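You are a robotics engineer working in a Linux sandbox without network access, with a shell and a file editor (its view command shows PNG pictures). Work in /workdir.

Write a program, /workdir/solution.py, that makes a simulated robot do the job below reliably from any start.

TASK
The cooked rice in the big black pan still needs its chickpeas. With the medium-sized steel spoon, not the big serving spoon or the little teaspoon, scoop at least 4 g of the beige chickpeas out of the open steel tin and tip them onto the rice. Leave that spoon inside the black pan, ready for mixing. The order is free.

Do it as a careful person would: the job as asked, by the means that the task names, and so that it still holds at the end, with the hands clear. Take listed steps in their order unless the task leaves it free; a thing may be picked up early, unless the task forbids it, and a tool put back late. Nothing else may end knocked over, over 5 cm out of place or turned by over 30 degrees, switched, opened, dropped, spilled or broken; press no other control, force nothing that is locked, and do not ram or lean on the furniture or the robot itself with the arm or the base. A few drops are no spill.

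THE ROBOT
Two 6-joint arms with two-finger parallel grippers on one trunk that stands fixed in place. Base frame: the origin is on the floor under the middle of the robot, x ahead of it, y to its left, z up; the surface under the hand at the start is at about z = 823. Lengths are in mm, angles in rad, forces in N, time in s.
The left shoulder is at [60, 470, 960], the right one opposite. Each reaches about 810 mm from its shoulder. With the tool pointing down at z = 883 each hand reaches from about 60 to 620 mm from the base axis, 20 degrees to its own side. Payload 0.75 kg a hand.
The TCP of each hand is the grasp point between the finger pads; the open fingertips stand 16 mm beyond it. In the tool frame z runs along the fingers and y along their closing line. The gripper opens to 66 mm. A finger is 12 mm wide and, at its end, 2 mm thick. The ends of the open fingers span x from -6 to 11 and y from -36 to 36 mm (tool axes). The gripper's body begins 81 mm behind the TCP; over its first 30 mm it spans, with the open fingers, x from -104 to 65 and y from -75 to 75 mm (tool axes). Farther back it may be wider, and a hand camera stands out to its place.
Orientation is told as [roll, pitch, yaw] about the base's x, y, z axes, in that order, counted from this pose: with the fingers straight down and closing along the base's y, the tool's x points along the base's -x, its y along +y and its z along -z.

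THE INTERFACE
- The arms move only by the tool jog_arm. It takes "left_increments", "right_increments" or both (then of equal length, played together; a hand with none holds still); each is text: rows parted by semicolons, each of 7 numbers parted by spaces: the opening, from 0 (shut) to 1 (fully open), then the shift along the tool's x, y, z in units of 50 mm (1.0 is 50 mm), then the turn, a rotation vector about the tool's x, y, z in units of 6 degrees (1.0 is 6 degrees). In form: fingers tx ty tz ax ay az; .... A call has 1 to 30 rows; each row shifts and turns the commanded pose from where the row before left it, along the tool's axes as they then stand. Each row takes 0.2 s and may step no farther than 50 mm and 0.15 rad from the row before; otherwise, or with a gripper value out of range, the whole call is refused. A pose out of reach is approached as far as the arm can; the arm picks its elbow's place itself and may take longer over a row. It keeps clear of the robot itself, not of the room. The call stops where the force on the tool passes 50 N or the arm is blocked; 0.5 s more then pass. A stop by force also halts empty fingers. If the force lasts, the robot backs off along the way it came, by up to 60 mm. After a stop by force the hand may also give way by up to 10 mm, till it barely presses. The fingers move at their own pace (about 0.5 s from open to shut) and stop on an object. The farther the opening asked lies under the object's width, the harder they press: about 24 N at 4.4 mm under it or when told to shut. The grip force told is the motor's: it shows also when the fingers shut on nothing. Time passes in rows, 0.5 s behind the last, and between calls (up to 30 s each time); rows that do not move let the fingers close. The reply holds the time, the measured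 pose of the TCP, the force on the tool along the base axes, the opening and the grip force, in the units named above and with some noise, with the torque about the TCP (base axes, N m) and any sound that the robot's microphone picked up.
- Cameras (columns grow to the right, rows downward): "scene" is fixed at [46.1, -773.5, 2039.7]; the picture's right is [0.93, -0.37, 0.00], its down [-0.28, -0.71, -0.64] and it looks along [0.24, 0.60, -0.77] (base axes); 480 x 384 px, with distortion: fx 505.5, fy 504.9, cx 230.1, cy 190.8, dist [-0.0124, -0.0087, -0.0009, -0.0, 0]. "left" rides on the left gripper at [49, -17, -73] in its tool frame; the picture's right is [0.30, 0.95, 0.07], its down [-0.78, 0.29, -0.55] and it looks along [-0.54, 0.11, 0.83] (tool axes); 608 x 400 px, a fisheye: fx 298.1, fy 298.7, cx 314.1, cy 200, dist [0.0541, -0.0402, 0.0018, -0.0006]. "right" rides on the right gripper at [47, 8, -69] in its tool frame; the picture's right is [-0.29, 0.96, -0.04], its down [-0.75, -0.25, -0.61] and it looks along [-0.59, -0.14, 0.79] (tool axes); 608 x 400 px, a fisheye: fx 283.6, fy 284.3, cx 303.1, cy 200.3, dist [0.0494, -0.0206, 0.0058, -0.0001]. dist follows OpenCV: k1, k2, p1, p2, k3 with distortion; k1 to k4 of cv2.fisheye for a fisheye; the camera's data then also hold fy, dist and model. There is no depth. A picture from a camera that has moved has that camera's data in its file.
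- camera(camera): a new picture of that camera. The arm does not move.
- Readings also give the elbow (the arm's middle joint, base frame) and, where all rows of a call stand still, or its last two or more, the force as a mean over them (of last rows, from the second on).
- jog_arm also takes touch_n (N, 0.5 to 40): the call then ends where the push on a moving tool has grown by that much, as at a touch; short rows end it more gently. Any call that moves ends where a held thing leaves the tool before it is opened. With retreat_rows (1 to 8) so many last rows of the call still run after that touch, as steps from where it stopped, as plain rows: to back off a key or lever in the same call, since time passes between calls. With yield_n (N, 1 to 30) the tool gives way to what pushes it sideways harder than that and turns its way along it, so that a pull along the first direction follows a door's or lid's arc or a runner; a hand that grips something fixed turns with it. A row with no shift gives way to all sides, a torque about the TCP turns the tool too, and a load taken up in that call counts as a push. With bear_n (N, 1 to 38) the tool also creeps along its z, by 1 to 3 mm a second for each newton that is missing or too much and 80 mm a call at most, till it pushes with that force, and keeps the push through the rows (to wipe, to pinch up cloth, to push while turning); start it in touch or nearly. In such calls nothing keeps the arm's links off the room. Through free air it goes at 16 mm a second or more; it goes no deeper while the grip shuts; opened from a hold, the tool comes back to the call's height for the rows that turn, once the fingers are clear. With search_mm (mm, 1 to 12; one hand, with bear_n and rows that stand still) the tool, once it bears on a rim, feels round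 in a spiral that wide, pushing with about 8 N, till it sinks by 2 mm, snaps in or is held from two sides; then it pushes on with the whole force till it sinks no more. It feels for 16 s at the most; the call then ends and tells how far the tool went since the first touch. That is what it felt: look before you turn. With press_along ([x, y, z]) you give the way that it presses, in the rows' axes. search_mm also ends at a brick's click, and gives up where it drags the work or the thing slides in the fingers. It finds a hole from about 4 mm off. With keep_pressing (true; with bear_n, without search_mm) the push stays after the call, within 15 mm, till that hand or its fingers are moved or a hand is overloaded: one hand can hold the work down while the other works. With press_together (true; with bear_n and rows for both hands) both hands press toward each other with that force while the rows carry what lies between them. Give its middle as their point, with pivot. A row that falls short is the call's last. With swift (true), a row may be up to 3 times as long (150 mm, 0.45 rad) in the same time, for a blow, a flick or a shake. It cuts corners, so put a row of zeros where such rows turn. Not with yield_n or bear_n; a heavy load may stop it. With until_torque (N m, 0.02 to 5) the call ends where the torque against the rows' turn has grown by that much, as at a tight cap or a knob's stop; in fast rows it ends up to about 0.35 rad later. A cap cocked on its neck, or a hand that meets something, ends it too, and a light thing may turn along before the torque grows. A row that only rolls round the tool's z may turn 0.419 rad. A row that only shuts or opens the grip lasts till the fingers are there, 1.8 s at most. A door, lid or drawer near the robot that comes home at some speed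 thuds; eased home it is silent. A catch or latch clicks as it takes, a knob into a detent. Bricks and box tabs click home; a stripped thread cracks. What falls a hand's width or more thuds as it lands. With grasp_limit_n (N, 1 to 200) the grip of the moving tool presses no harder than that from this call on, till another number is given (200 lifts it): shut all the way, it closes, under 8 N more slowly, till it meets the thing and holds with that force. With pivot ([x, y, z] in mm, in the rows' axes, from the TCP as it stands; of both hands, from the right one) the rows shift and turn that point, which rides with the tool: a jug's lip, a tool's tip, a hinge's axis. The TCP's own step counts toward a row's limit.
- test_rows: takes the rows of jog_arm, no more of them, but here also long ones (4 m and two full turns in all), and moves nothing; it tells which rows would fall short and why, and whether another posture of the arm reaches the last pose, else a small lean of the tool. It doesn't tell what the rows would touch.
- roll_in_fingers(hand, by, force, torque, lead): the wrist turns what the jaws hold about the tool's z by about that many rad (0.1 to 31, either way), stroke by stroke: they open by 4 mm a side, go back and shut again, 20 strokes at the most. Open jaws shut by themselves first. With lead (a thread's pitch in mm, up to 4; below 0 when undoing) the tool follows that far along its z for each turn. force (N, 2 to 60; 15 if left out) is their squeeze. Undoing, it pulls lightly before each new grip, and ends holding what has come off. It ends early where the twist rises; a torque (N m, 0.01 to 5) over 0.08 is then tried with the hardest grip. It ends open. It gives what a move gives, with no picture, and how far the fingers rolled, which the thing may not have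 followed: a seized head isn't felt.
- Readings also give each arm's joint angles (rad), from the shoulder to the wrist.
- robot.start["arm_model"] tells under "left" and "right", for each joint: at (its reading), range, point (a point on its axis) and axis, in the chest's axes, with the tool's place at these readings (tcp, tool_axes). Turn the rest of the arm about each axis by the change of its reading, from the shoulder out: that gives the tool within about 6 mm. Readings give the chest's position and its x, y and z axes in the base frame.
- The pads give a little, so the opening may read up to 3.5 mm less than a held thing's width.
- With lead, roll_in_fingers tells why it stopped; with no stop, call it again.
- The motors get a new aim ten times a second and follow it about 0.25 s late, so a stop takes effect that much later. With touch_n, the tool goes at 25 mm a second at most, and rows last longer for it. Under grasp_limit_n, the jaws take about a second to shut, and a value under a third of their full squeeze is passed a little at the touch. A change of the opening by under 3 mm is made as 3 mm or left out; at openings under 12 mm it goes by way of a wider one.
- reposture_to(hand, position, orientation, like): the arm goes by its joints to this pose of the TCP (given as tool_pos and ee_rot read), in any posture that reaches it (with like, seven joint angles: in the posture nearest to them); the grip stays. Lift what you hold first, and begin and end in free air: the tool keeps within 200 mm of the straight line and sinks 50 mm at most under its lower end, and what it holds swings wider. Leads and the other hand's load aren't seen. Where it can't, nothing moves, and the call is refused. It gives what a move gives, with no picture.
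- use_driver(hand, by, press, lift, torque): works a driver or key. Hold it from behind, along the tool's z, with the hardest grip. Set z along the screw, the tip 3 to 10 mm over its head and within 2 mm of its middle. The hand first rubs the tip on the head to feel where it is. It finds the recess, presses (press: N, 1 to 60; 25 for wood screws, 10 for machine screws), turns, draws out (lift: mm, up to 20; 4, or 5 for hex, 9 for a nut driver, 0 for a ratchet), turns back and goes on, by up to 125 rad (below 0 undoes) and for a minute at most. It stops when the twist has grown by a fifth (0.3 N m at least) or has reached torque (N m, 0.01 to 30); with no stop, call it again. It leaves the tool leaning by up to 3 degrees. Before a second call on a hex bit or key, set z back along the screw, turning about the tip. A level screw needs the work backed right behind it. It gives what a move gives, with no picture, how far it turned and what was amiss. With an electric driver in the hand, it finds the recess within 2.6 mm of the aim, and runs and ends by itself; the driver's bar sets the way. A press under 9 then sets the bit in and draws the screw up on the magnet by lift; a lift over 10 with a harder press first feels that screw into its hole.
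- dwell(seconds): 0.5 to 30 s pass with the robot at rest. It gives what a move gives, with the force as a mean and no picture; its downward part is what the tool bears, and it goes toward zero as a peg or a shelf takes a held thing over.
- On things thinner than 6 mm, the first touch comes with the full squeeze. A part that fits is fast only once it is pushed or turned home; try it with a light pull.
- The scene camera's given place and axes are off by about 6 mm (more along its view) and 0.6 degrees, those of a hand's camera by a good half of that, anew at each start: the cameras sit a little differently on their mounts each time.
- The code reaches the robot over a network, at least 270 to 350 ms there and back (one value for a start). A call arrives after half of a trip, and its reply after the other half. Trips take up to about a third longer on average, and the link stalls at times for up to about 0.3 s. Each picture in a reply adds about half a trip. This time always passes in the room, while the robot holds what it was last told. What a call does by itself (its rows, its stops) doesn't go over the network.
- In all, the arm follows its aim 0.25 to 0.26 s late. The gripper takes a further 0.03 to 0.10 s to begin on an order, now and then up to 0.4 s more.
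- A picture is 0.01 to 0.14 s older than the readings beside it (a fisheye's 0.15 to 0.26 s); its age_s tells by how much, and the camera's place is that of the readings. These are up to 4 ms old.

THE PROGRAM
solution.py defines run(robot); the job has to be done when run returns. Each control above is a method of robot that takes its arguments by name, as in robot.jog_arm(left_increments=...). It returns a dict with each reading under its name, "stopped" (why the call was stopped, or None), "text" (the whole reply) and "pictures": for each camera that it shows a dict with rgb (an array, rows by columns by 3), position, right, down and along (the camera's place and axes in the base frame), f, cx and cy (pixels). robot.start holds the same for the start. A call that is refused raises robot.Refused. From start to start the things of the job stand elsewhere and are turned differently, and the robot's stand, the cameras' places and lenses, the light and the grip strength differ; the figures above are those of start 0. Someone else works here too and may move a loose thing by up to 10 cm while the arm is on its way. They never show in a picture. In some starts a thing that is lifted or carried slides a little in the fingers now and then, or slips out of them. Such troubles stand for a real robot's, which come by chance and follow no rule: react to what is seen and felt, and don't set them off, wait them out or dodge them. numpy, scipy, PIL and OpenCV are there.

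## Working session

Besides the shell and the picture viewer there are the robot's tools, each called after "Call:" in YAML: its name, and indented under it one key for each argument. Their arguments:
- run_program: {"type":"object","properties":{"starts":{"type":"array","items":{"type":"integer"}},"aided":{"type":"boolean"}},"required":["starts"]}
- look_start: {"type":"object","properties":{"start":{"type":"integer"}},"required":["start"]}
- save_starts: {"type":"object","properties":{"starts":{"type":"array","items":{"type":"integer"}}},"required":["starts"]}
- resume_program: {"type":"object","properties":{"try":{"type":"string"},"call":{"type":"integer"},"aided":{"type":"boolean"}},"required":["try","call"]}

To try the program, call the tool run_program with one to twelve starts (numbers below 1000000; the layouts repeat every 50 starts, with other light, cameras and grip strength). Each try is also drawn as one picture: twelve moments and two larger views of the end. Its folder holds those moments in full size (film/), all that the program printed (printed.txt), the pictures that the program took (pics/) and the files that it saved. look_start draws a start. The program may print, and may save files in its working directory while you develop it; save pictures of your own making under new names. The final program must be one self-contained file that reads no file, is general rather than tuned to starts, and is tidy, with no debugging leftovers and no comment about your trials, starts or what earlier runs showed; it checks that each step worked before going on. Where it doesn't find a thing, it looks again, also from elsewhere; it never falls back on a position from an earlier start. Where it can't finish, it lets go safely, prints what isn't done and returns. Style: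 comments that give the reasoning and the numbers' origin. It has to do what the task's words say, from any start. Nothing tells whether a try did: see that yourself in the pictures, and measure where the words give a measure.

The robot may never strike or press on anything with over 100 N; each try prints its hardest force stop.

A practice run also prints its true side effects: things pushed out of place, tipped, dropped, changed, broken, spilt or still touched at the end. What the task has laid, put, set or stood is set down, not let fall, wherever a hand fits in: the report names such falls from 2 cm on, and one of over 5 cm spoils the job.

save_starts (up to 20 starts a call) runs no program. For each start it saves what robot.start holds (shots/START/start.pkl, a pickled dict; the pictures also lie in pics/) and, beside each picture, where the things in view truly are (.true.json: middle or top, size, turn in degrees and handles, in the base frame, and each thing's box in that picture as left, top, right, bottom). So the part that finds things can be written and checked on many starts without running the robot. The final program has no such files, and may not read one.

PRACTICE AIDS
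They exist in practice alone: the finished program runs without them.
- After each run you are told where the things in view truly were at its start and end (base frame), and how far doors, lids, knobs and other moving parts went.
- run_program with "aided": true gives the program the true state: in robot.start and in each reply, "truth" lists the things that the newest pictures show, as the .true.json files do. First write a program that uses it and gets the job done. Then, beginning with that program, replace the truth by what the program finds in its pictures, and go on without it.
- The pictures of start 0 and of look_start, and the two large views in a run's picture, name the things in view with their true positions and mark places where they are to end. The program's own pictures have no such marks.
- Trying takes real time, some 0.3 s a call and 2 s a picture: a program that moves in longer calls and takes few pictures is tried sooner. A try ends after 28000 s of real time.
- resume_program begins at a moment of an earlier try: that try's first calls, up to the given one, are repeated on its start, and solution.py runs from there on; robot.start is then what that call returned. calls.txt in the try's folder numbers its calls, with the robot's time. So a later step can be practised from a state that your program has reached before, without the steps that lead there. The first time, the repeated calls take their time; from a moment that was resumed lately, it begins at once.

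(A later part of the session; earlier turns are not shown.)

```bash
cd /workdir && ls && wc -l src/*.py dev/* && cat src/a_head.py src/b_arm.py
```

```text
dev
old
pics
runs
shots
solution.py
src
start0
tab.py
   84 src/a_head.py
  219 src/b_arm.py
   66 src/c_picture.py
   69 src/d_calib.py
  139 src/e_find.py
  256 src/f_job.py
   94 dev/base0.py
   80 dev/base1.py
   43 dev/cal1.py
   56 dev/cal2.py
   17 dev/cal3.py
   25 dev/cal4.py
   59 dev/cal5.py
   26 dev/cal6.py
   40 dev/dry.py
   27 dev/e1.py
   28 dev/e2.py
   24 dev/e3.py
   20 dev/e4.py
   47 dev/e5.py
   24 dev/e6.py
   71 dev/e7.py
   10 dev/e8.py
    9 dev/e9.py
   20 dev/fit1.py
   31 dev/gen_views.py
    3 dev/mk.sh
   13 dev/mont.py
   36 dev/off.py
    3 dev/s.sh
   13 dev/side.py
    3 dev/t.sh
   59 dev/wrap.py
 1714 total
"""Scoop chickpeas from the tin onto the rice and leave the spoon in the pan.

The tin is narrow and deep, so the spoon has to be held like a pen, by the flat faces of its
handle. Off the counter it can only be taken by its edges. Hence the steps:
1. Both hands look round. The pictures tell the errors of the joint readings and where things are.
2. The right hand picks the spoon up, lets the left hand hold it, and takes it anew by its faces.
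3. It scoops and tips spoonfuls onto the rice till enough chickpeas are seen there.
4. The left hand, which is nearer to the pan, takes the spoon over and lays it on the rice.
Lengths are in mm and angles in rad.
"""
import itertools

import cv2
import numpy as np
from scipy import ndimage, optimize
from scipy.spatial import KDTree
from scipy.spatial.transform import Rotation

DEG = np.pi / 180
X, Y, Z = np.eye(3)


class Trouble(Exception):
    """A step did not work out; the text says what was seen or felt."""


# ---------------------------------------------------------------- geometry

class Pose:
    """A place with its axes (the columns). pose @ b carries a pose or points b out of its frame."""

    def __init__(self, at=(0, 0, 0), axes=np.eye(3)):
        self.at, self.axes = np.array(at, float), axes
        self.x, self.y, self.z = axes.T

    def __matmul__(self, other):
        if isinstance(other, Pose):
            return Pose(self @ other.at, self.axes @ other.axes)
        return self.at + other @ self.axes.T

    @property
    def inverse(self):
        return Pose(-self.at @ self.axes, self.axes.T)

    def turn_to(self, other):
        """Rotation vector, in this pose's axes, that leads to the other's axes."""
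        return Rotation.from_matrix(self.axes.T @ other.axes).as_rotvec()

    def toward(self, other, share):
        return Pose(self.at + (other.at - self.at) * share, self.axes) @ turn(self.turn_to(other) * share)


def shift(vector):
    return Pose(vector)


def turn(vector):
    return Pose(axes=Rotation.from_rotvec(vector).as_matrix())


def pointing(along, closing):
    """A hand with its fingers pointing along one direction and closing along another."""
    return Pose(axes=np.array([np.cross(closing, along), closing, along]).T)


def heading(azimuth):
    return np.stack([np.cos(azimuth), np.sin(azimuth), 0 * azimuth], -1)


def azimuth_of(v):
    return np.arctan2(v[1], v[0])


def norm(v):
    return np.linalg.norm(v, axis=-1)


def grid(half_x, half_y, step):
    """A 2-D array of points round the origin in the plane z = 0; x grows along the first index."""
    x, y = np.meshgrid(*(step * np.arange(-(h // step), h // step + 1) for h in (half_x, half_y)), indexing="ij")
    return np.stack([x, y, 0.0 * x], -1)


DOWN = pointing(-Z, Y)  # the hand at roll = pitch = yaw = 0


# -------------------------------------------------------------------- arms

# Link lengths, the upper arm's built-in bend and the joint ranges, from robot.start["arm_model"].
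UPPER_ARM, FOREARM, HAND, BEND = 305.9, 300.0, 199.8, 0.1959
JOINT_RANGE = np.array([[-3.05, 3.05], [-1.81, 1.22], [0.04, 3.10], [-3.05, 3.05], [-1.83, 2.19], [-3.05, 3.05]])
WRIST_TO_TOOL = pointing(X, Y)
FULL_OPENING = 66.0
# Corners of the shut finger on the +y side, in tool axes: a wedge that ends 16 mm beyond the TCP.
FINGER = np.array([[-3, 0, 16], [9, 0, 16], [9, 3, 16], [-30, 6, -55], [30, 6, -55], [-30, 28, -55], [30, 28, -55]])
FINGERTIP = np.array([3.0, 0, 16])
# The hand as boxes in tool axes: half-open fingers, their roots, rail, camera, motor housing, wrist.
HAND_BOXES = [((-10, -20, -15), (12, 20, 10)), ((-28, -42, -68), (28, 42, -40)), ((-25, -76, -98), (20, 76, -68)),
              ((35, -35, -100), (68, 35, -58)), ((-115, -30, -138), (-30, 30, -90)), ((-32, -32, -235), (32, 32, -98))]
HAND_POINTS = np.array([point for low, high in HAND_BOXES for point in itertools.product(
    *(np.linspace(a, b, int((b - a) / 30) + 2) for a, b in zip(low, high)))])


class Arm:
    """One arm, steered in joint space.

    Each joint reads off by a constant angle, and the arm's foot and camera sit a little off their
    given places; calibrate() finds all that. Each joint also sticks until its command is some way
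    ahead of it, so it is commanded ahead by its lag for the way it is turning. The lags are
    re-learnt from the readings after each free move.
    """

    def __init__(self, rig, side):
        self.rig, self.side = rig, side
        self.shoulder = np.array([60.0, 470.0 if side == "left" else -470.0, 960.0])
        self.set_errors(np.zeros(17))
        self.width = self.opening
        self.hold = None  # the tool's pose in the spoon's frame, while this hand has the spoon
        # Reading minus command at rest, after turning up (+1) and down (-1): typical values.
        self.lag = {1: np.array([-6.0, -14, -10, 3, -1, -8]) / 1000, -1: np.array([2.0, 28, 10, 8, 9, 0]) / 1000}
        self.forget_command()

    def set_errors(self, errors):
        """Six joint offsets, the camera's shift and turn (tool axes), the foot's shift and two tilts."""
        self.offset, self.mount = errors[:6], errors[6:12]
        self.stand = shift(self.shoulder + errors[12:15]) @ turn([*errors[15:], 0]) @ shift(-self.shoulder)

    @property
    def opening(self):
        return self.rig.reading[self.side + "_opening"]

    @property
    def read_joints(self):
        """The six moving joints; the third reading is a dummy, and the left arm counts mirrored."""
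        q = np.delete(self.rig.reading[self.side + "_joint angles"], 2)
        return q * [-1, 1, 1, -1, 1, -1] if self.side == "left" else q

    @property
    def joints(self):
        return self.read_joints + self.offset

    @property
    def pose(self):
        return self.forward(self.joints)

    def forget_command(self):
        """At the start and after a stop, the robot's commanded pose is the one that it reads."""
        axes = Rotation.from_euler("xyz", self.rig.reading[self.side + "_ee_rot"]).as_matrix()
        self.command = Pose(self.rig.reading[self.side + "_tool_pos"], axes) @ DOWN
        self.aim = self.read_joints
        self.way = np.zeros(6, int)

    def forward(self, q):
        return self.stand @ self.nominal(q)

    def nominal(self, q):
        """The tool's pose at these joint angles as the robot itself reckons it."""
        upper, fore = q[1] + BEND, q[1] + q[2]
        wrist = (heading(q[0]) * (UPPER_ARM * np.sin(upper) + FOREARM * np.sin(fore))
                 + Z * (UPPER_ARM * np.cos(upper) + FOREARM * np.cos(fore)))
        axes = Rotation.from_euler("ZY", [q[0], fore - np.pi / 2]) * Rotation.from_euler("XYX", q[3:])
        return Pose(self.shoulder + wrist, axes.as_matrix()) @ WRIST_TO_TOOL @ shift(HAND * Z)

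    def solve(self, pose):
        """Joint angles for a pose (elbow up, wrist bent as at the start), or None if out of reach."""
        pose = self.stand.inverse @ pose
        wrist = pose.at - HAND * pose.z - self.shoulder
        d = norm(wrist)
        if not 100 < d < UPPER_ARM + FOREARM - 4:
            return None
        upper = np.arccos(wrist[2] / d) - np.arccos((UPPER_ARM**2 + d**2 - FOREARM**2) / (2 * UPPER_ARM * d))
        fore = upper + np.pi - np.arccos((UPPER_ARM**2 + FOREARM**2 - d**2) / (2 * UPPER_ARM * FOREARM))
        forearm = Rotation.from_euler("ZY", [azimuth_of(wrist), fore - np.pi / 2]).as_matrix()
        m = forearm.T @ pose.axes @ WRIST_TO_TOOL.axes.T
        q = np.array([azimuth_of(wrist), upper - BEND, fore - upper + BEND, np.arctan2(m[1, 0], -m[2, 0]),
                      np.arccos(np.clip(m[0, 0], -1, 1)), np.arctan2(m[0, 1], m[0, 2])])
        # 0.05 rad is left for commanding ahead; a wrist straighter than 0.2 rad would whirl round.
        read = q - self.offset
        inside = np.all(read > JOINT_RANGE[:, 0] + 0.05) and np.all(read < JOINT_RANGE[:, 1] - 0.05)
        return q if inside and min(q[4], read[4]) > 0.2 else None

    def plan(self, poses, start=None):
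        """Joint path along straight lines through the poses, or None if a part is out of reach."""
        if start is None:
            path = [self.solve(poses[0])]
        else:
            path, poses = [start], [self.forward(start), *poses]
        for a, b in zip(poses, poses[1:]):
            n = int(max(norm(b.at - a.at) / 15, norm(a.turn_to(b)) / 0.06)) + 1
            path += [self.solve(a.toward(b, (i + 1) / n)) for i in range(n)]
        if any(q is None for q in path) or np.abs(np.diff(path, axis=0)).max(initial=0) > 0.6:
            return None

    def _rows_to(self, pose):
        """jog_arm rows from the commanded pose to a new one, each within 50 mm and 0.15 rad."""
        old, self.command = self.command, pose
        step, spin = pose.at - old.at, old.turn_to(pose)
        n = int(max(norm(step) / 49, norm(spin) / 0.148)) + 1
        return [[*(step @ old.toward(pose, i / n).axes / n / 50), *(spin / n / (6 * DEG))] for i in range(n)]

    def _send(self, rows):
        for i in range(0, len(rows), 30):
            text = ";".join(" ".join(f"{v:.6f}" for v in (min(self.width / FULL_OPENING, 1), *row))
                            for row in rows[i:i + 30])
            reply = self.rig.reading = self.rig.robot.jog_arm(**{self.side + "_increments": text})
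            if reply["stopped"] or "out of reach" in reply["text"]:
                self.forget_command()
                raise Trouble(f"the {self.side} arm stopped: {reply['stopped'] or 'out of reach'}")

    def _play(self, path, learn):
        """One row for each joint vector of the path, commanded ahead by the lags."""
        reached, turned_at = self.joints, self.joints
        rows = []
        for q in path:
            for j, change in enumerate(q - reached):
                # A joint is not reversed for less than 3 mrad (1.5 mm at the tool).
                if change * self.way[j] > 0 or abs(change) > 0.003:
                    if change * self.way[j] <= 0:
                        turned_at[j] = reached[j]
                    self.way[j], reached[j] = np.sign(change), q[j]
                    self.aim[j] = q[j] - self.offset[j] - self.lag[self.way[j]][j]
            rows += self._rows_to(self.nominal(self.aim))
        self._send(rows)
        for j in np.flatnonzero(self.way if learn else []):
            way = self.way[j]
            surprise = self.read_joints[j] - self.aim[j] - self.lag[way][j]
            # A joint that has not moved only shows that its lag is at least this large.
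            if (self.joints[j] - turned_at[j]) * way > 0.002 or surprise * way < 0:
                self.lag[way][j] += 0.7 * np.clip(surprise, -0.02, 0.02)

    def follow(self, path, speed=150.0, spin=0.6, learn=True):
        """Run a joint path at about speed (mm/s) and spin (rad/s), easing in and out of each call."""
        poses = [self.forward(q) for q in path]
        rows = np.cumsum([0] + [max(norm(b.at - a.at) / speed, norm(a.turn_to(b)) / spin) / 0.2 + 1e-6
                                for a, b in zip(poses, poses[1:])])
        calls = int(rows[-1] / 25) + 1
        n = int(rows[-1] / calls) + 4
        pace = np.minimum(np.minimum(np.arange(n), np.arange(n)[::-1]) + 0.5, 3)
        for call in range(calls):
            at = (call + np.cumsum(pace) / pace.sum()) * rows[-1] / calls
            self._play(np.array([np.interp(at, rows, column) for column in path.T]).T, learn)

    def move(self, *poses, within=None, **options):
        """Go straight through the poses; with within (mm), correct the last up to three times."""
        path = self.plan(poses, self.joints)
        if path is None:
            raise Trouble(f"a move of the {self.side} arm is out of reach")
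        self.follow(path, **options)
        for _ in range(3 if within else 0):
            if norm(self.pose.at - poses[-1].at) > within:
                self._play([path[-1]] * 2, True)

    def body(self, pose):
        """Points that outline the hand at a pose, with the spoon if it holds that."""
        return pose @ (HAND_POINTS if self.hold is None else np.vstack([HAND_POINTS, self.hold.inverse @ OUTLINE]))

    def swing(self, pose):
        """Go to a pose by turning all joints evenly, which never winds up the wrist.

        Where that would pass within 30 mm of something, the forearm is raised on the way.
        """
        goal = self.solve(pose)
        if goal is None:
            raise Trouble(f"a pose of the {self.side} arm is out of reach")
        other = self.rig.left if self is self.rig.right else self.rig.right
        other_hand = KDTree(other.body(other.pose))

        def nearness(path):
            bodies = [self.body(self.forward(q)) for q in path]
            room = [min(self.rig.clearance(body), other_hand.query(body)[0].min()) for body in bodies]
            return max(0, min(30, room[0], room[-1]) - min(room))

        arch = np.outer(np.sin(np.linspace(0, np.pi, 25)), [0, -0.5, -0.5, 0, 0, 0])
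        paths = [np.linspace(self.joints, goal, 25) + height * arch for height in (0, 0.1, 0.2, 0.35)]
        self.follow(min(paths, key=nearness), *((200, 0.68) if self.hold is None else (140, 0.55)))

    def park(self):
        """Wait in front of the arm's own shoulder, out of the other arm's way."""
        self.swing(shift([230, self.shoulder[1], 1120]) @ DOWN)

    def grip(self, width):
        """Open to a width in mm, or shut with 0; gives the opening that results."""
        self.width = width
        self._send([[0] * 6])
        return self.opening

    def look(self):
        return Picture(self.rig.robot.camera(camera=self.side)["pictures"][self.side], self)


class Rig:
    """The robot with its newest readings, and what it has to keep clear of."""

    def __init__(self, robot):
        self.robot = robot
        self.reading = robot.start
        self.left, self.right = Arm(self, "left"), Arm(self, "right")
        self.obstacles = []  # upright cylinders: the middle of the top, and the radius

    def clearance(self, points):
        return min((np.maximum(norm((points - top)[:, :2]) - radius, points[:, 2] - top[2]).min()
                    for top, radius in self.obstacles), default=np.inf)
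```

```bash
cd /workdir && cat src/f_job.py
```

```text
# ------------------------------------------------------------------ the job

def hold_at(x, hand, depth):
    """The tool's pose in the spoon's frame, with the fingertips depth mm past the spoon's point x."""
    return shift(on_spoon(x)) @ hand @ shift(depth * Z - FINGERTIP)


def backed(pose, distance):
    return pose @ shift(-distance * Z)


PEN_HOLD = hold_at(-46, turn(-4 * DEG * Y) @ pointing(X, -Z), 0)
SEARCH_VIEWS = [(250, -400, 1130), (420, -340, 1130), (400, -160, 1120), (250, -130, 1130), (240, -270, 1130)]
ENTER = [(0, 112, 72), (-3, 45, 72)]
DIG = [(0, 28, 70), (8, 16, 66), (24, 15, 57), (39, 19, 50)]
RAISE = [(41, 32, 45), (41, 51, 36), (41, 76, 20), (41, 96, 8), (40, 108, 4), (34, 130, -1), (20, 165, -6), (0, 190, -8)]


class Job:
    def __init__(self, robot):
        self.rig = Rig(robot)
        self.left, self.right = self.rig.left, self.rig.right

    def survey(self):
        pictures = []
        self.right.park()
        for arm in (self.left, self.right):
            self.left.park()
            for view in LOOK_ROUND[arm.side]:
                arm.swing(view_pose(*view))
                pictures.append(arm.look())
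        if not calibrate((self.left, self.right), pictures):
            raise Trouble("the pictures of the two hands do not fit together")
        pictures = [p for p in pictures if p.tool.z[2] < -0.8]
        self.counter = 820 + find_level(pictures, grid(120, 200, 2) + [460, -250, 820], range(-25, 26))
        level = self.counter * Z
        tins = find_rounds(pictures, tan_parts, (30, TIN_RADIUS, 54), level + [430, -100, TIN_HEIGHT], (250, 330), 2, 0.5)
        pans = find_rounds(pictures, bright_lines, PAN_RADIUS + np.array([-3, 3, 18]), level + [470, 200, PAN_HEIGHT], (220, 300), 2, 0.2)
        if not tins or not pans:
            raise Trouble("the tin or the pan is not in view")
        self.tin, self.pan = tins[0], pans[0]
        tumblers = find_rounds(pictures, bright_parts, (26, TUMBLER_RADIUS, 48), level + [490, -200, TUMBLER_HEIGHT], (230, 320), 2, 0.42)
        self.rig.obstacles = [(self.tin, TIN_RADIUS), (self.pan + 25 * Z, PAN_RADIUS + 35)] + [(t, TUMBLER_RADIUS) for t in tumblers if norm(t - self.tin) > 60]
        foot = self.pan - PAN_HEIGHT * Z
        self.rice = foot + Z * find_level(pictures, grid(60, 60, 1.5) + foot, range(20, 70))
        note('counter', self.counter, 'tin', self.tin, 'rice', self.rice, self.rice[2] - self.counter, tumblers)
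        return pictures

    def spot_spoon(self, pictures):
        middle = np.array([440, -260, self.counter])
        fits = [fit_spoon(pictures, guess, (6, 3, 0, 0, 0, 3)) for p in pictures[-5:] for guess in spoon_guesses(p, middle, 300)]
        pose, contrast, share = max(fits, key=lambda fit: fit[1] * fit[2])
        note('spot', pose.at, azimuth_of(pose.x) / DEG, contrast, share, sorted(round(float(f[1] * f[2]), 2) for f in fits if norm(f[0].at - pose.at) > 15 or f[0].x @ pose.x < 0.9)[-2:])
        return pose if contrast * share > 0.65 else None

    def search_spoon(self):
        pictures = []
        self.right.width = FULL_OPENING
        for view in SEARCH_VIEWS:
            self.right.swing(view_pose(*view))
            pictures.append(self.right.look())
        spoon = self.spot_spoon(pictures)
        if spoon is None:
            raise Trouble("the spoon is not in view")
        return spoon

    def choose_hold(self, arm, spoon):
        options = []
        for yaw, pitch, roll in itertools.product((0, 180), range(-40, 41, 10), range(-20, 21, 10)):
            hold = hold_at(10, turn(roll * DEG * X) @ turn(pitch * DEG * Y) @ turn(yaw * DEG * Z) @ DOWN, 10.5)
            way = [backed(spoon @ hold, d) for d in (130, 80, 40, 0)]
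            if all(arm.solve(pose) is not None for pose in way):
                room = min(self.rig.clearance(pose @ HAND_POINTS) for pose in way)
                room = min(room, 8 + min(self.rig.clearance(pose @ hold.inverse @ OUTLINE) for pose in way[:3]))
                options.append((abs(pitch) + 2 * abs(roll) + 8 * max(0, 14 - room) + 12 * (yaw == 0), room, (yaw, pitch, roll), hold))
        if not options:
            raise Trouble("the spoon lies out of reach")
        best = min(options, key=lambda option: option[0])
        note('hold', best[:3])
        return best[-1]

    def shut_on_spoon(self, arm, hold):
        if arm.grip(0) < 0.6:
            raise Trouble(f"the {arm.side} fingers shut on nothing")
        arm.hold = hold

    def let_go(self, arm, width, back):
        arm.hold = None
        arm.grip(width)
        arm.move(backed(arm.pose, back))

    def pick_up(self, arm, spoon):
        hold = self.choose_hold(arm, spoon)
        arm.width = FULL_OPENING
        arm.swing(backed(spoon @ hold, 130))
        arm.width = 40
        arm.move(backed(spoon @ hold, 50), within=3)
        seen, contrast, share = fit_spoon([arm.look()], spoon, (3, 2, 0, 0, 0, 1.5))
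        note('close', (spoon.inverse @ seen).at, spoon.turn_to(seen) / DEG, contrast, share)
        if contrast < 0.4:
            arm.move(backed(spoon @ hold, 130))
            raise Trouble("the spoon is no longer where it was")
        spoon = seen
        arm.width = 26
        arm.move(spoon @ hold, within=1.5, speed=60)
        arm.look()
        self.shut_on_spoon(arm, hold)
        arm.move(backed(spoon @ hold, 130), speed=100)
        arm.look()

    def choose_meeting(self, by_left):
        options = []
        for x, y, azimuth, roll in itertools.product(range(340, 541, 40), range(-260, -59, 40), (-15, 0, 15), (30, 50, 70)):
            left = shift([x, y, self.counter + 235]) @ turn(azimuth * DEG * Z) @ pointing(-Y, X) @ turn(roll * DEG * Z)
            spoon = left @ by_left.inverse
            stations = [(self.left, left), (self.left, backed(left, 70)), (self.right, spoon @ self.right.hold), (self.right, backed(spoon @ self.right.hold, 90)),
                        (self.right, spoon @ PEN_HOLD), (self.right, backed(spoon @ PEN_HOLD, 75)), (self.right, shift(90 * left.z) @ backed(spoon @ PEN_HOLD, 75))]
            joints = [arm.solve(pose) for arm, pose in stations]
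            if all(q is not None and q[4] > 0.35 and q[2] > 0.75 for q in joints):
                free = self.rig.clearance(np.array([[x, y, 0]]))
                options.append((abs(x - self.pan[0]) + 0.7 * max(0, 100 - free) + abs(azimuth) + abs(roll - 50) / 4, (x, y, azimuth, roll), spoon))
        best = min(options, key=lambda option: option[0])
        note('meeting', best[:2], len(options))
        return best[-1]

    def regrasp(self):
        left, right = self.left, self.right
        by_left = hold_at(-20, pointing(Z, Y), 13)
        right.swing(self.choose_meeting(by_left) @ right.hold)
        goal = right.pose @ right.hold.inverse @ by_left
        left.width = 36
        left.swing(backed(goal, 70))
        left.look()
        left.move(goal, within=1.5, speed=80)
        self.shut_on_spoon(left, by_left)
        self.let_go(right, 36, 90)
        goal = left.pose @ by_left.inverse @ PEN_HOLD
        right.look()
        right.width = 50
        right.swing(shift(90 * left.pose.z) @ backed(goal, 75))
        right.move(backed(goal, 75))
        right.move(goal, within=1.5, speed=80)
        right.look()
        self.shut_on_spoon(right, PEN_HOLD)
        self.let_go(left, 36, 70)
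        left.width = FULL_OPENING
        left.park()

    def spoon_way(self, foot, azimuth, stations):
        """Hand poses that put the spoon's tip at (ahead, height, pitch[, roll]) over the point foot."""
        return [shift(foot) @ turn(azimuth * Z) @ shift([ahead, 0, height]) @ turn(pitch * DEG * Y)
                @ turn(sum(roll) * DEG * X) @ shift(-TIP) @ self.right.hold for ahead, height, pitch, *roll in stations]

    def choose_way(self, feet, offsets, stations):
        for foot, offset in itertools.product(feet, offsets):
            azimuth = azimuth_of(foot - self.right.shoulder) + offset * DEG
            way = self.spoon_way(foot, azimuth, stations)
            path = self.right.plan(way)
            if path is not None and path[:, 4].min() > 0.3 and path[:, 2].min() > 0.5 and min(self.rig.clearance(pose @ HAND_POINTS) for pose in way) > 10:
                note('way', foot, offset, min((pose @ HAND_POINTS)[:, 2].min() for pose in way) - self.counter)
                return foot, azimuth
        raise Trouble("the spoon cannot be brought there")

    def scoop(self):
        right = self.right
        hover = (0, 125, 60)
        foot, azimuth = self.choose_way([self.tin - TIN_HEIGHT * Z], (-25, -15, -35, 20, 30, -45, 0), [hover] + ENTER + DIG + RAISE)
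        right.swing(self.spoon_way(foot, azimuth, [(0, 150, 50)])[0])
        right.move(*self.spoon_way(foot, azimuth, [hover]))
        picture = right.look()
        tins = find_rounds([picture], tan_parts, (30, TIN_RADIUS, 54), self.tin, (120, 120), 1, 0.4)
        note('tin seen', [t - self.tin for t in tins])
        right.move(*self.spoon_way(foot, azimuth, ENTER), speed=60)
        right.move(*self.spoon_way(foot, azimuth, DIG), speed=25, spin=0.2, learn=False)
        right.look()
        right.move(*self.spoon_way(foot, azimuth, RAISE), speed=28, spin=0.2)
        right.look()

    def pour(self):
        right = self.right
        toward = heading(azimuth_of(self.rice - right.shoulder))
        stations = [(0, 200, -8), (0, 130, 8), (0, 60, 25), (0, 35, 38), (0, 35, 38, 60), (0, 130, 25)]
        foot, azimuth = self.choose_way([self.rice - toward * d for d in (25, 45, 60, 75)], (-20, -10, 20, 0), stations)
        way = self.spoon_way(foot, azimuth, stations)
        right.move(shift((way[0].at - right.pose.at) * Z) @ right.pose, way[0], speed=80, spin=0.3)
        right.move(*way[1:5], speed=60, spin=0.4)
        right.move(way[5])
        right.look()

    def watch(self, arm, target, distance):
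        """Look at a point from about so far, 20 degrees off the fingers' line, where they hide nothing."""
        eye = np.array([50, 0, -70]) + distance * (turn(-20 * DEG * Y) @ Z)
        for lean in range(0, 61, 5):
            pose = view_pose(*target, azimuth_of(target - arm.shoulder) / DEG, lean) @ shift(-eye)
            if arm.solve(pose) is not None:
                arm.swing(pose)
                return arm.look()
        raise Trouble("there is no view of that place")

    def lay_spoon(self):
        left, right = self.left, self.right
        options = []
        for x, y, azimuth, pitch, yaw in itertools.product(range(340, 541, 40), range(-60, 141, 40), (30, 50, 70, 90), (10, 25), (0, 180)):
            by_left = hold_at(-5, turn(yaw * DEG * Z) @ DOWN, 10)
            spoon = shift([x, y, self.counter + 190]) @ turn(azimuth * DEG * Z) @ turn(pitch * DEG * Y)
            stations = [(left, spoon @ by_left), (left, backed(spoon @ by_left, 60)), (right, spoon @ right.hold), (right, backed(spoon @ right.hold, 80))]
            joints = [arm.solve(pose) for arm, pose in stations]
            if all(q is not None and q[4] > 0.35 and q[2] > 0.75 for q in joints):
                options.append((norm((spoon.at - self.pan)[:2]) + 20 * abs(joints[0][5]), (x, y, azimuth, pitch, yaw), spoon, by_left))
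        cost, what, spoon, by_left = min(options, key=lambda option: option[0])
        note('second meeting', cost, what, len(options))
        right.swing(spoon @ right.hold)
        goal = right.pose @ right.hold.inverse @ by_left
        left.width = 36
        left.swing(backed(goal, 60))
        left.look()
        left.move(goal, within=1.5, speed=80)
        self.shut_on_spoon(left, by_left)
        self.let_go(right, 30, 80)
        right.park()
        toward = heading(azimuth_of(self.rice - left.shoulder))
        rest = shift(self.rice - 15 * toward) @ turn(azimuth_of(spoon.x) * Z) @ by_left
        left.move(shift(85 * Z) @ rest)
        left.move(shift(12 * Z) @ rest, speed=80, within=2)
        left.look()
        left.move(shift(-2 * Z) @ rest, speed=25, learn=False)
        left.look()
        self.let_go(left, 24, 85)
        left.width = FULL_OPENING
        self.watch(left, self.rice, 300)

    def work(self):
        spoon = self.spot_spoon(self.survey())
        self.watch(self.left, self.rice, 250)
        self.left.park()
        for attempt in range(3):
            try:
                self.pick_up(self.right, spoon or self.search_spoon())
                break
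            except Trouble as trouble:
                print(trouble)
                spoon = None
        self.regrasp()
        for _ in range(2):
            self.scoop()
            self.pour()
            self.right.swing(self.spoon_way(np.array([self.tin[0], -220, self.counter]), 0.5, [(0, 150, 40)])[0])
            self.watch(self.left, self.rice, 250)
            self.left.park()
        self.lay_spoon()


def run(robot):
    Job(robot).work()
```

```bash
cd /workdir && cat src/c_picture.py src/e_find.py
```

```text
# ----------------------------------------------------------------- pictures

class Picture:
    """A hand camera's picture with the fisheye model of that camera."""

    def __init__(self, data, arm):
        self.rgb = np.asarray(data["rgb"], np.float32)
        self.gray = self.rgb.mean(axis=2)
        self.light = np.log(self.gray + 8)  # contrasts in it do not depend on the exposure
        self.focal = np.array([data["f"], data["fy"]])
        self.centre = np.array([data["cx"], data["cy"]])
        self.dist = np.array(data["dist"], float)
        self.arm, self.read_joints = arm, arm.read_joints
        u, _, vt = np.linalg.svd(np.array([data["right"], data["down"], data["along"]], float).T)
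        self.on_tool = arm.nominal(self.read_joints).inverse @ Pose(data["position"], u @ vt)
        self.place()
        self.clear = self._clear_part(arm.opening)

    def place(self):
        """Work out where the camera truly was, with what is known of the arm's errors by now."""
        arm = self.arm
        self.tool = arm.forward(self.read_joints + arm.offset)
        self.pose = (self.tool @ shift(self.on_tool.at + arm.mount[:3]) @ turn(arm.mount[3:])
                     @ Pose(axes=self.on_tool.axes))
        return self.pose

    def _stretch(self, angle):
        # The lens polynomial holds as far as the picture's corners, 1.3 rad off the axis.
        return np.polyval([*self.dist[3::-1], 1], np.minimum(angle, 1.3) ** 2)

    def project(self, points):
        local = self.pose.inverse @ points
        off_axis = norm(local[..., :2]) + 1e-9
        angle = np.arctan2(off_axis, local[..., 2])
        return local[..., :2] * (angle * self._stretch(angle) / off_axis)[..., None] * self.focal + self.centre

    def rays(self, pixels):
        """Unit directions, in the camera's axes, in which the pixels look."""
        flat = (pixels - self.centre) / self.focal
        angle = radius = norm(flat) + 1e-9
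        for _ in range(8):
            angle = radius / self._stretch(angle)
        return np.column_stack([flat * (np.sin(angle) / radius)[:, None], np.cos(angle)])

    def sample(self, image, points):
        """The image's values where a 2-D array of points in the room shows in it; 0 outside it."""
        pixels = self.project(points).astype(np.float32)
        return cv2.remap(image, pixels[..., 0], pixels[..., 1], cv2.INTER_LINEAR)

    def _clear_part(self, opening):
        """1 where the picture shows the room, 0 on the fingers and outside the lens's round image."""
        rows, columns = np.indices(self.gray.shape)
        clear = (norm((np.dstack([columns, rows]) - self.centre) / self.focal) < 1.05).astype(np.uint8)
        for side in (1, -1):
            corners = (FINGER + Y * opening / 2) * [1, side, 1]
            edges = np.vstack([np.linspace(a, b, 8) for a, b in itertools.combinations(corners, 2)])
            cv2.fillConvexPoly(clear, cv2.convexHull(self.project(self.tool @ edges).astype(np.int32)), 0)
        return cv2.erode(clear, np.ones((15, 15))).astype(np.float32)

    def colour(self):
        """How much redder than blue each pixel is (log ratio), the camera's colour cast taken out."""
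        rgb = np.log(cv2.GaussianBlur(self.rgb, (0, 0), 0.8) + 8)
        warmth = rgb[..., 0] - rgb[..., 2]
        return warmth - np.median(warmth[self.clear > 0])


# ----------------------------------------------------------- finding things

# Measured sizes of the things; a few percent more or less lie within all the margins used.
TIN_RADIUS, TIN_HEIGHT = 42.0, 100.0
TUMBLER_RADIUS, TUMBLER_HEIGHT = 37.0, 92.0
PAN_RADIUS, PAN_HEIGHT = 154.0, 89.0


def mosaic(pictures, marker, points):
    """Mean of what marker(picture) shows at the points, and how many pictures see each point."""
    total = sum(p.sample(marker(p) * p.clear, points) for p in pictures)
    seen = sum(p.sample(p.clear, points) for p in pictures)
    return total / np.maximum(seen, 1e-3), seen


def tan_parts(picture):
    """The tin's lining and the chickpeas are about twice as red as blue; the counter is grey."""
    return np.clip((picture.colour() - 0.2) / 0.25, 0, 1)


def bright_parts(picture):
    """What is much brighter than the counter, which fills at least a third of a view from above."""
    return np.clip((picture.light - np.percentile(picture.light[picture.clear > 0], 35) - 0.3) / 0.4, 0, 1)


def bright_lines(picture):
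    """Bright lines under 7 px wide, such as the worn rim of the black pan."""
    return np.clip((cv2.morphologyEx(picture.light, cv2.MORPH_TOPHAT, np.ones((7, 7))) - 0.15) / 0.3, 0, 1)


def find_level(pictures, points, rises):
    """The rise of the points (mm) at which the pictures agree best on a surface's fine pattern."""
    patterns = [np.clip(cv2.GaussianBlur(p.light, (0, 0), 1) - cv2.GaussianBlur(p.light, (0, 0), 4), -0.05, 0.05)
                * p.clear for p in pictures]

    def agreement(rise):
        views = np.array([p.sample(pattern, points + rise * Z) for p, pattern in zip(pictures, patterns)])
        return (views.sum(axis=0) ** 2).sum() - (views**2).sum()

    return max(rises, key=agreement)


def find_rounds(pictures, marker, radii, middle, reach, step, least):
    """Centres of level round things within reach (x, y) of middle, the clearest first.

    Such a thing is marked between the first two radii and not between the last two; least is the
    share by which the two bands must differ.
    """
    points = grid(*np.add(reach, radii[2]), step) + middle
    plan, seen = mosaic(pictures, marker, points)
    seen = np.minimum(seen, 1)
    out = norm(grid(radii[2], radii[2], step))

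    def mean_over(inner, outer, if_unseen):
        band = ((out >= inner) & (out < outer)).astype(np.float32)
        share = cv2.filter2D(seen, -1, band / band.sum())
        return np.where(share > 0.5, cv2.filter2D(plan * seen, -1, band / band.sum()) / (share + 1e-6), if_unseen)

    contrast = (mean_over(*radii[:2], 0) - mean_over(*radii[1:], 1)) * (abs(points - middle)[..., :2] <= reach).all(-1)
    peaks = (contrast == ndimage.maximum_filter(contrast, int(1.5 * radii[1] / step))) & (contrast > least)
    return list(points[peaks][np.argsort(-contrast[peaks])])


# The spoon's frame: the origin is under its middle as it lies on the counter, x runs to the bowl's
# tip and z up. Along x, measured in close pictures: half its width, and the height of its edges.
SPOON_X = [-94, -80, -60, -40, -20, 0, 20, 29, 35, 41, 49, 60, 72, 82, 90, 94]
SPOON_HALF = [5, 6.2, 6.2, 5.4, 4.5, 3.5, 3.1, 3.8, 7, 13, 17.5, 19.3, 17.5, 13.5, 7, 1]
SPOON_Z = [1, 1.5, 2.5, 5, 8.5, 12.5, 16, 17, 16, 15, 14.5, 14, 13, 12.5, 12, 12]


def on_spoon(x, across=0.0):
    """Points of the spoon; across is 0 on its middle line and 1 or -1 on its edges."""
    return np.stack(np.broadcast_arrays(x, across * np.interp(x, SPOON_X, SPOON_HALF),
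                                        np.interp(x, SPOON_X, SPOON_Z)), -1)


def spoon_outline():
    """Points round the spoon and the outward direction at each; its two ends count threefold."""
    x = np.r_[np.arange(-88, 90, 6), 91]
    points = np.vstack([on_spoon(x, -1), on_spoon(x[::-1], 1)])
    outward = np.cross(np.gradient(points, axis=0), Z)
    ends = on_spoon(np.repeat([-94, 94], 3), np.tile([-0.5, 0, 0.5], 2))
    return np.vstack([points, ends]), np.vstack([outward / norm(outward)[:, None], np.sign(ends * X)])


OUTLINE, OUTWARD = spoon_outline()
TIP = on_spoon(94)


def fit_spoon(pictures, guess, doubt):
    """The spoon's pose near a guess, how well its outline shows (-1 to 1) and the share in view.

    doubt tells how far off the guess may be: mm along, then degrees about, the spoon's axes. Random
    poses are tried, and drawn ever closer round those that are brightest inside the outline and
    darkest outside it.
    """
    seen = np.array([p.sample(p.clear, guess @ OUTLINE[None])[0] for p in pictures])
    share = seen.max(axis=0).mean()
    weights = seen / np.maximum(seen.sum(axis=0), 1) / max(share * len(OUTLINE), 1)
    room = np.abs(OUTLINE[:, 1:2]) + 9 * np.abs(OUTWARD[:, :1])  # inward, not past the middle line
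    random = np.random.default_rng(0)
    steps = random.normal(size=(1000, 6)) * doubt
    for gap in (5, 4, 3, 3, 2, 2, 2, 2):
        axes = guess.axes @ Rotation.from_rotvec(steps[:, 3:] * DEG).as_matrix()
        points = np.vstack([OUTLINE - np.minimum(gap, room) * OUTWARD, OUTLINE + gap * OUTWARD])
        points = (guess @ steps[:, :3])[:, None] + points @ axes.transpose(0, 2, 1)
        contrast = np.zeros(len(steps))
        for picture, weight in zip(pictures, weights):
            if weight.any():
                inside, outside = np.split(picture.sample(picture.light, points), 2, axis=1)
                contrast += np.tanh((inside - outside) / 0.4) @ weight
        best = steps[np.argsort(-contrast)[:25]]
        middle = best.mean(axis=0)
        steps = middle + random.normal(size=(300, 25)) @ (best - middle) * 0.3
    return guess @ shift(middle[:3]) @ turn(middle[3:] * DEG), contrast.max(), share


def spoon_guesses(picture, middle, reach):
    """The likeliest few poses of a spoon that lies level round middle, by its shape in a plan view."""
    step = 2.5
    points = grid(reach, reach, step) + middle + 9 * Z
    plan, seen = mosaic([picture], lambda p: p.light, points)
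    plan = np.where(seen > 0.99, plan, plan.max())
    # Keep what is brighter than its surroundings and no wider than 50 mm: no glare, no big spoon's bowl.
    plan = np.minimum(cv2.morphologyEx(plan, cv2.MORPH_TOPHAT, np.ones((21, 21))), 0.8) * (seen > 0.99)
    yaws = np.arange(0, 360, 5) * DEG
    scores = []
    for yaw in yaws:
        x, y, _ = np.moveaxis(turn(-yaw * Z) @ grid(110, 110, step), -1, 0)
        beyond = np.maximum(np.abs(y) - np.interp(x, SPOON_X, SPOON_HALF), np.abs(x) - 94)
        weight = np.where(x > 35, 0.4, 1)  # or else the bowl would outweigh the handle
        body, rim = (beyond < 0.5) * weight, (beyond > 3) & (beyond < 12)
        scores.append(cv2.filter2D(plan, -1, (body / body.sum() - rim / rim.sum()).astype(np.float32)))
    scores = np.array(scores)
    peaks = np.argwhere((scores == ndimage.maximum_filter(scores, (7, 13, 13), mode="wrap")) & (scores > 0.12))
    peaks = sorted(peaks, key=lambda peak: -scores[tuple(peak)])[:5]
    return [shift(points[i, j] - 9 * Z) @ turn(yaws[k] * Z) for k, i, j in peaks]
```

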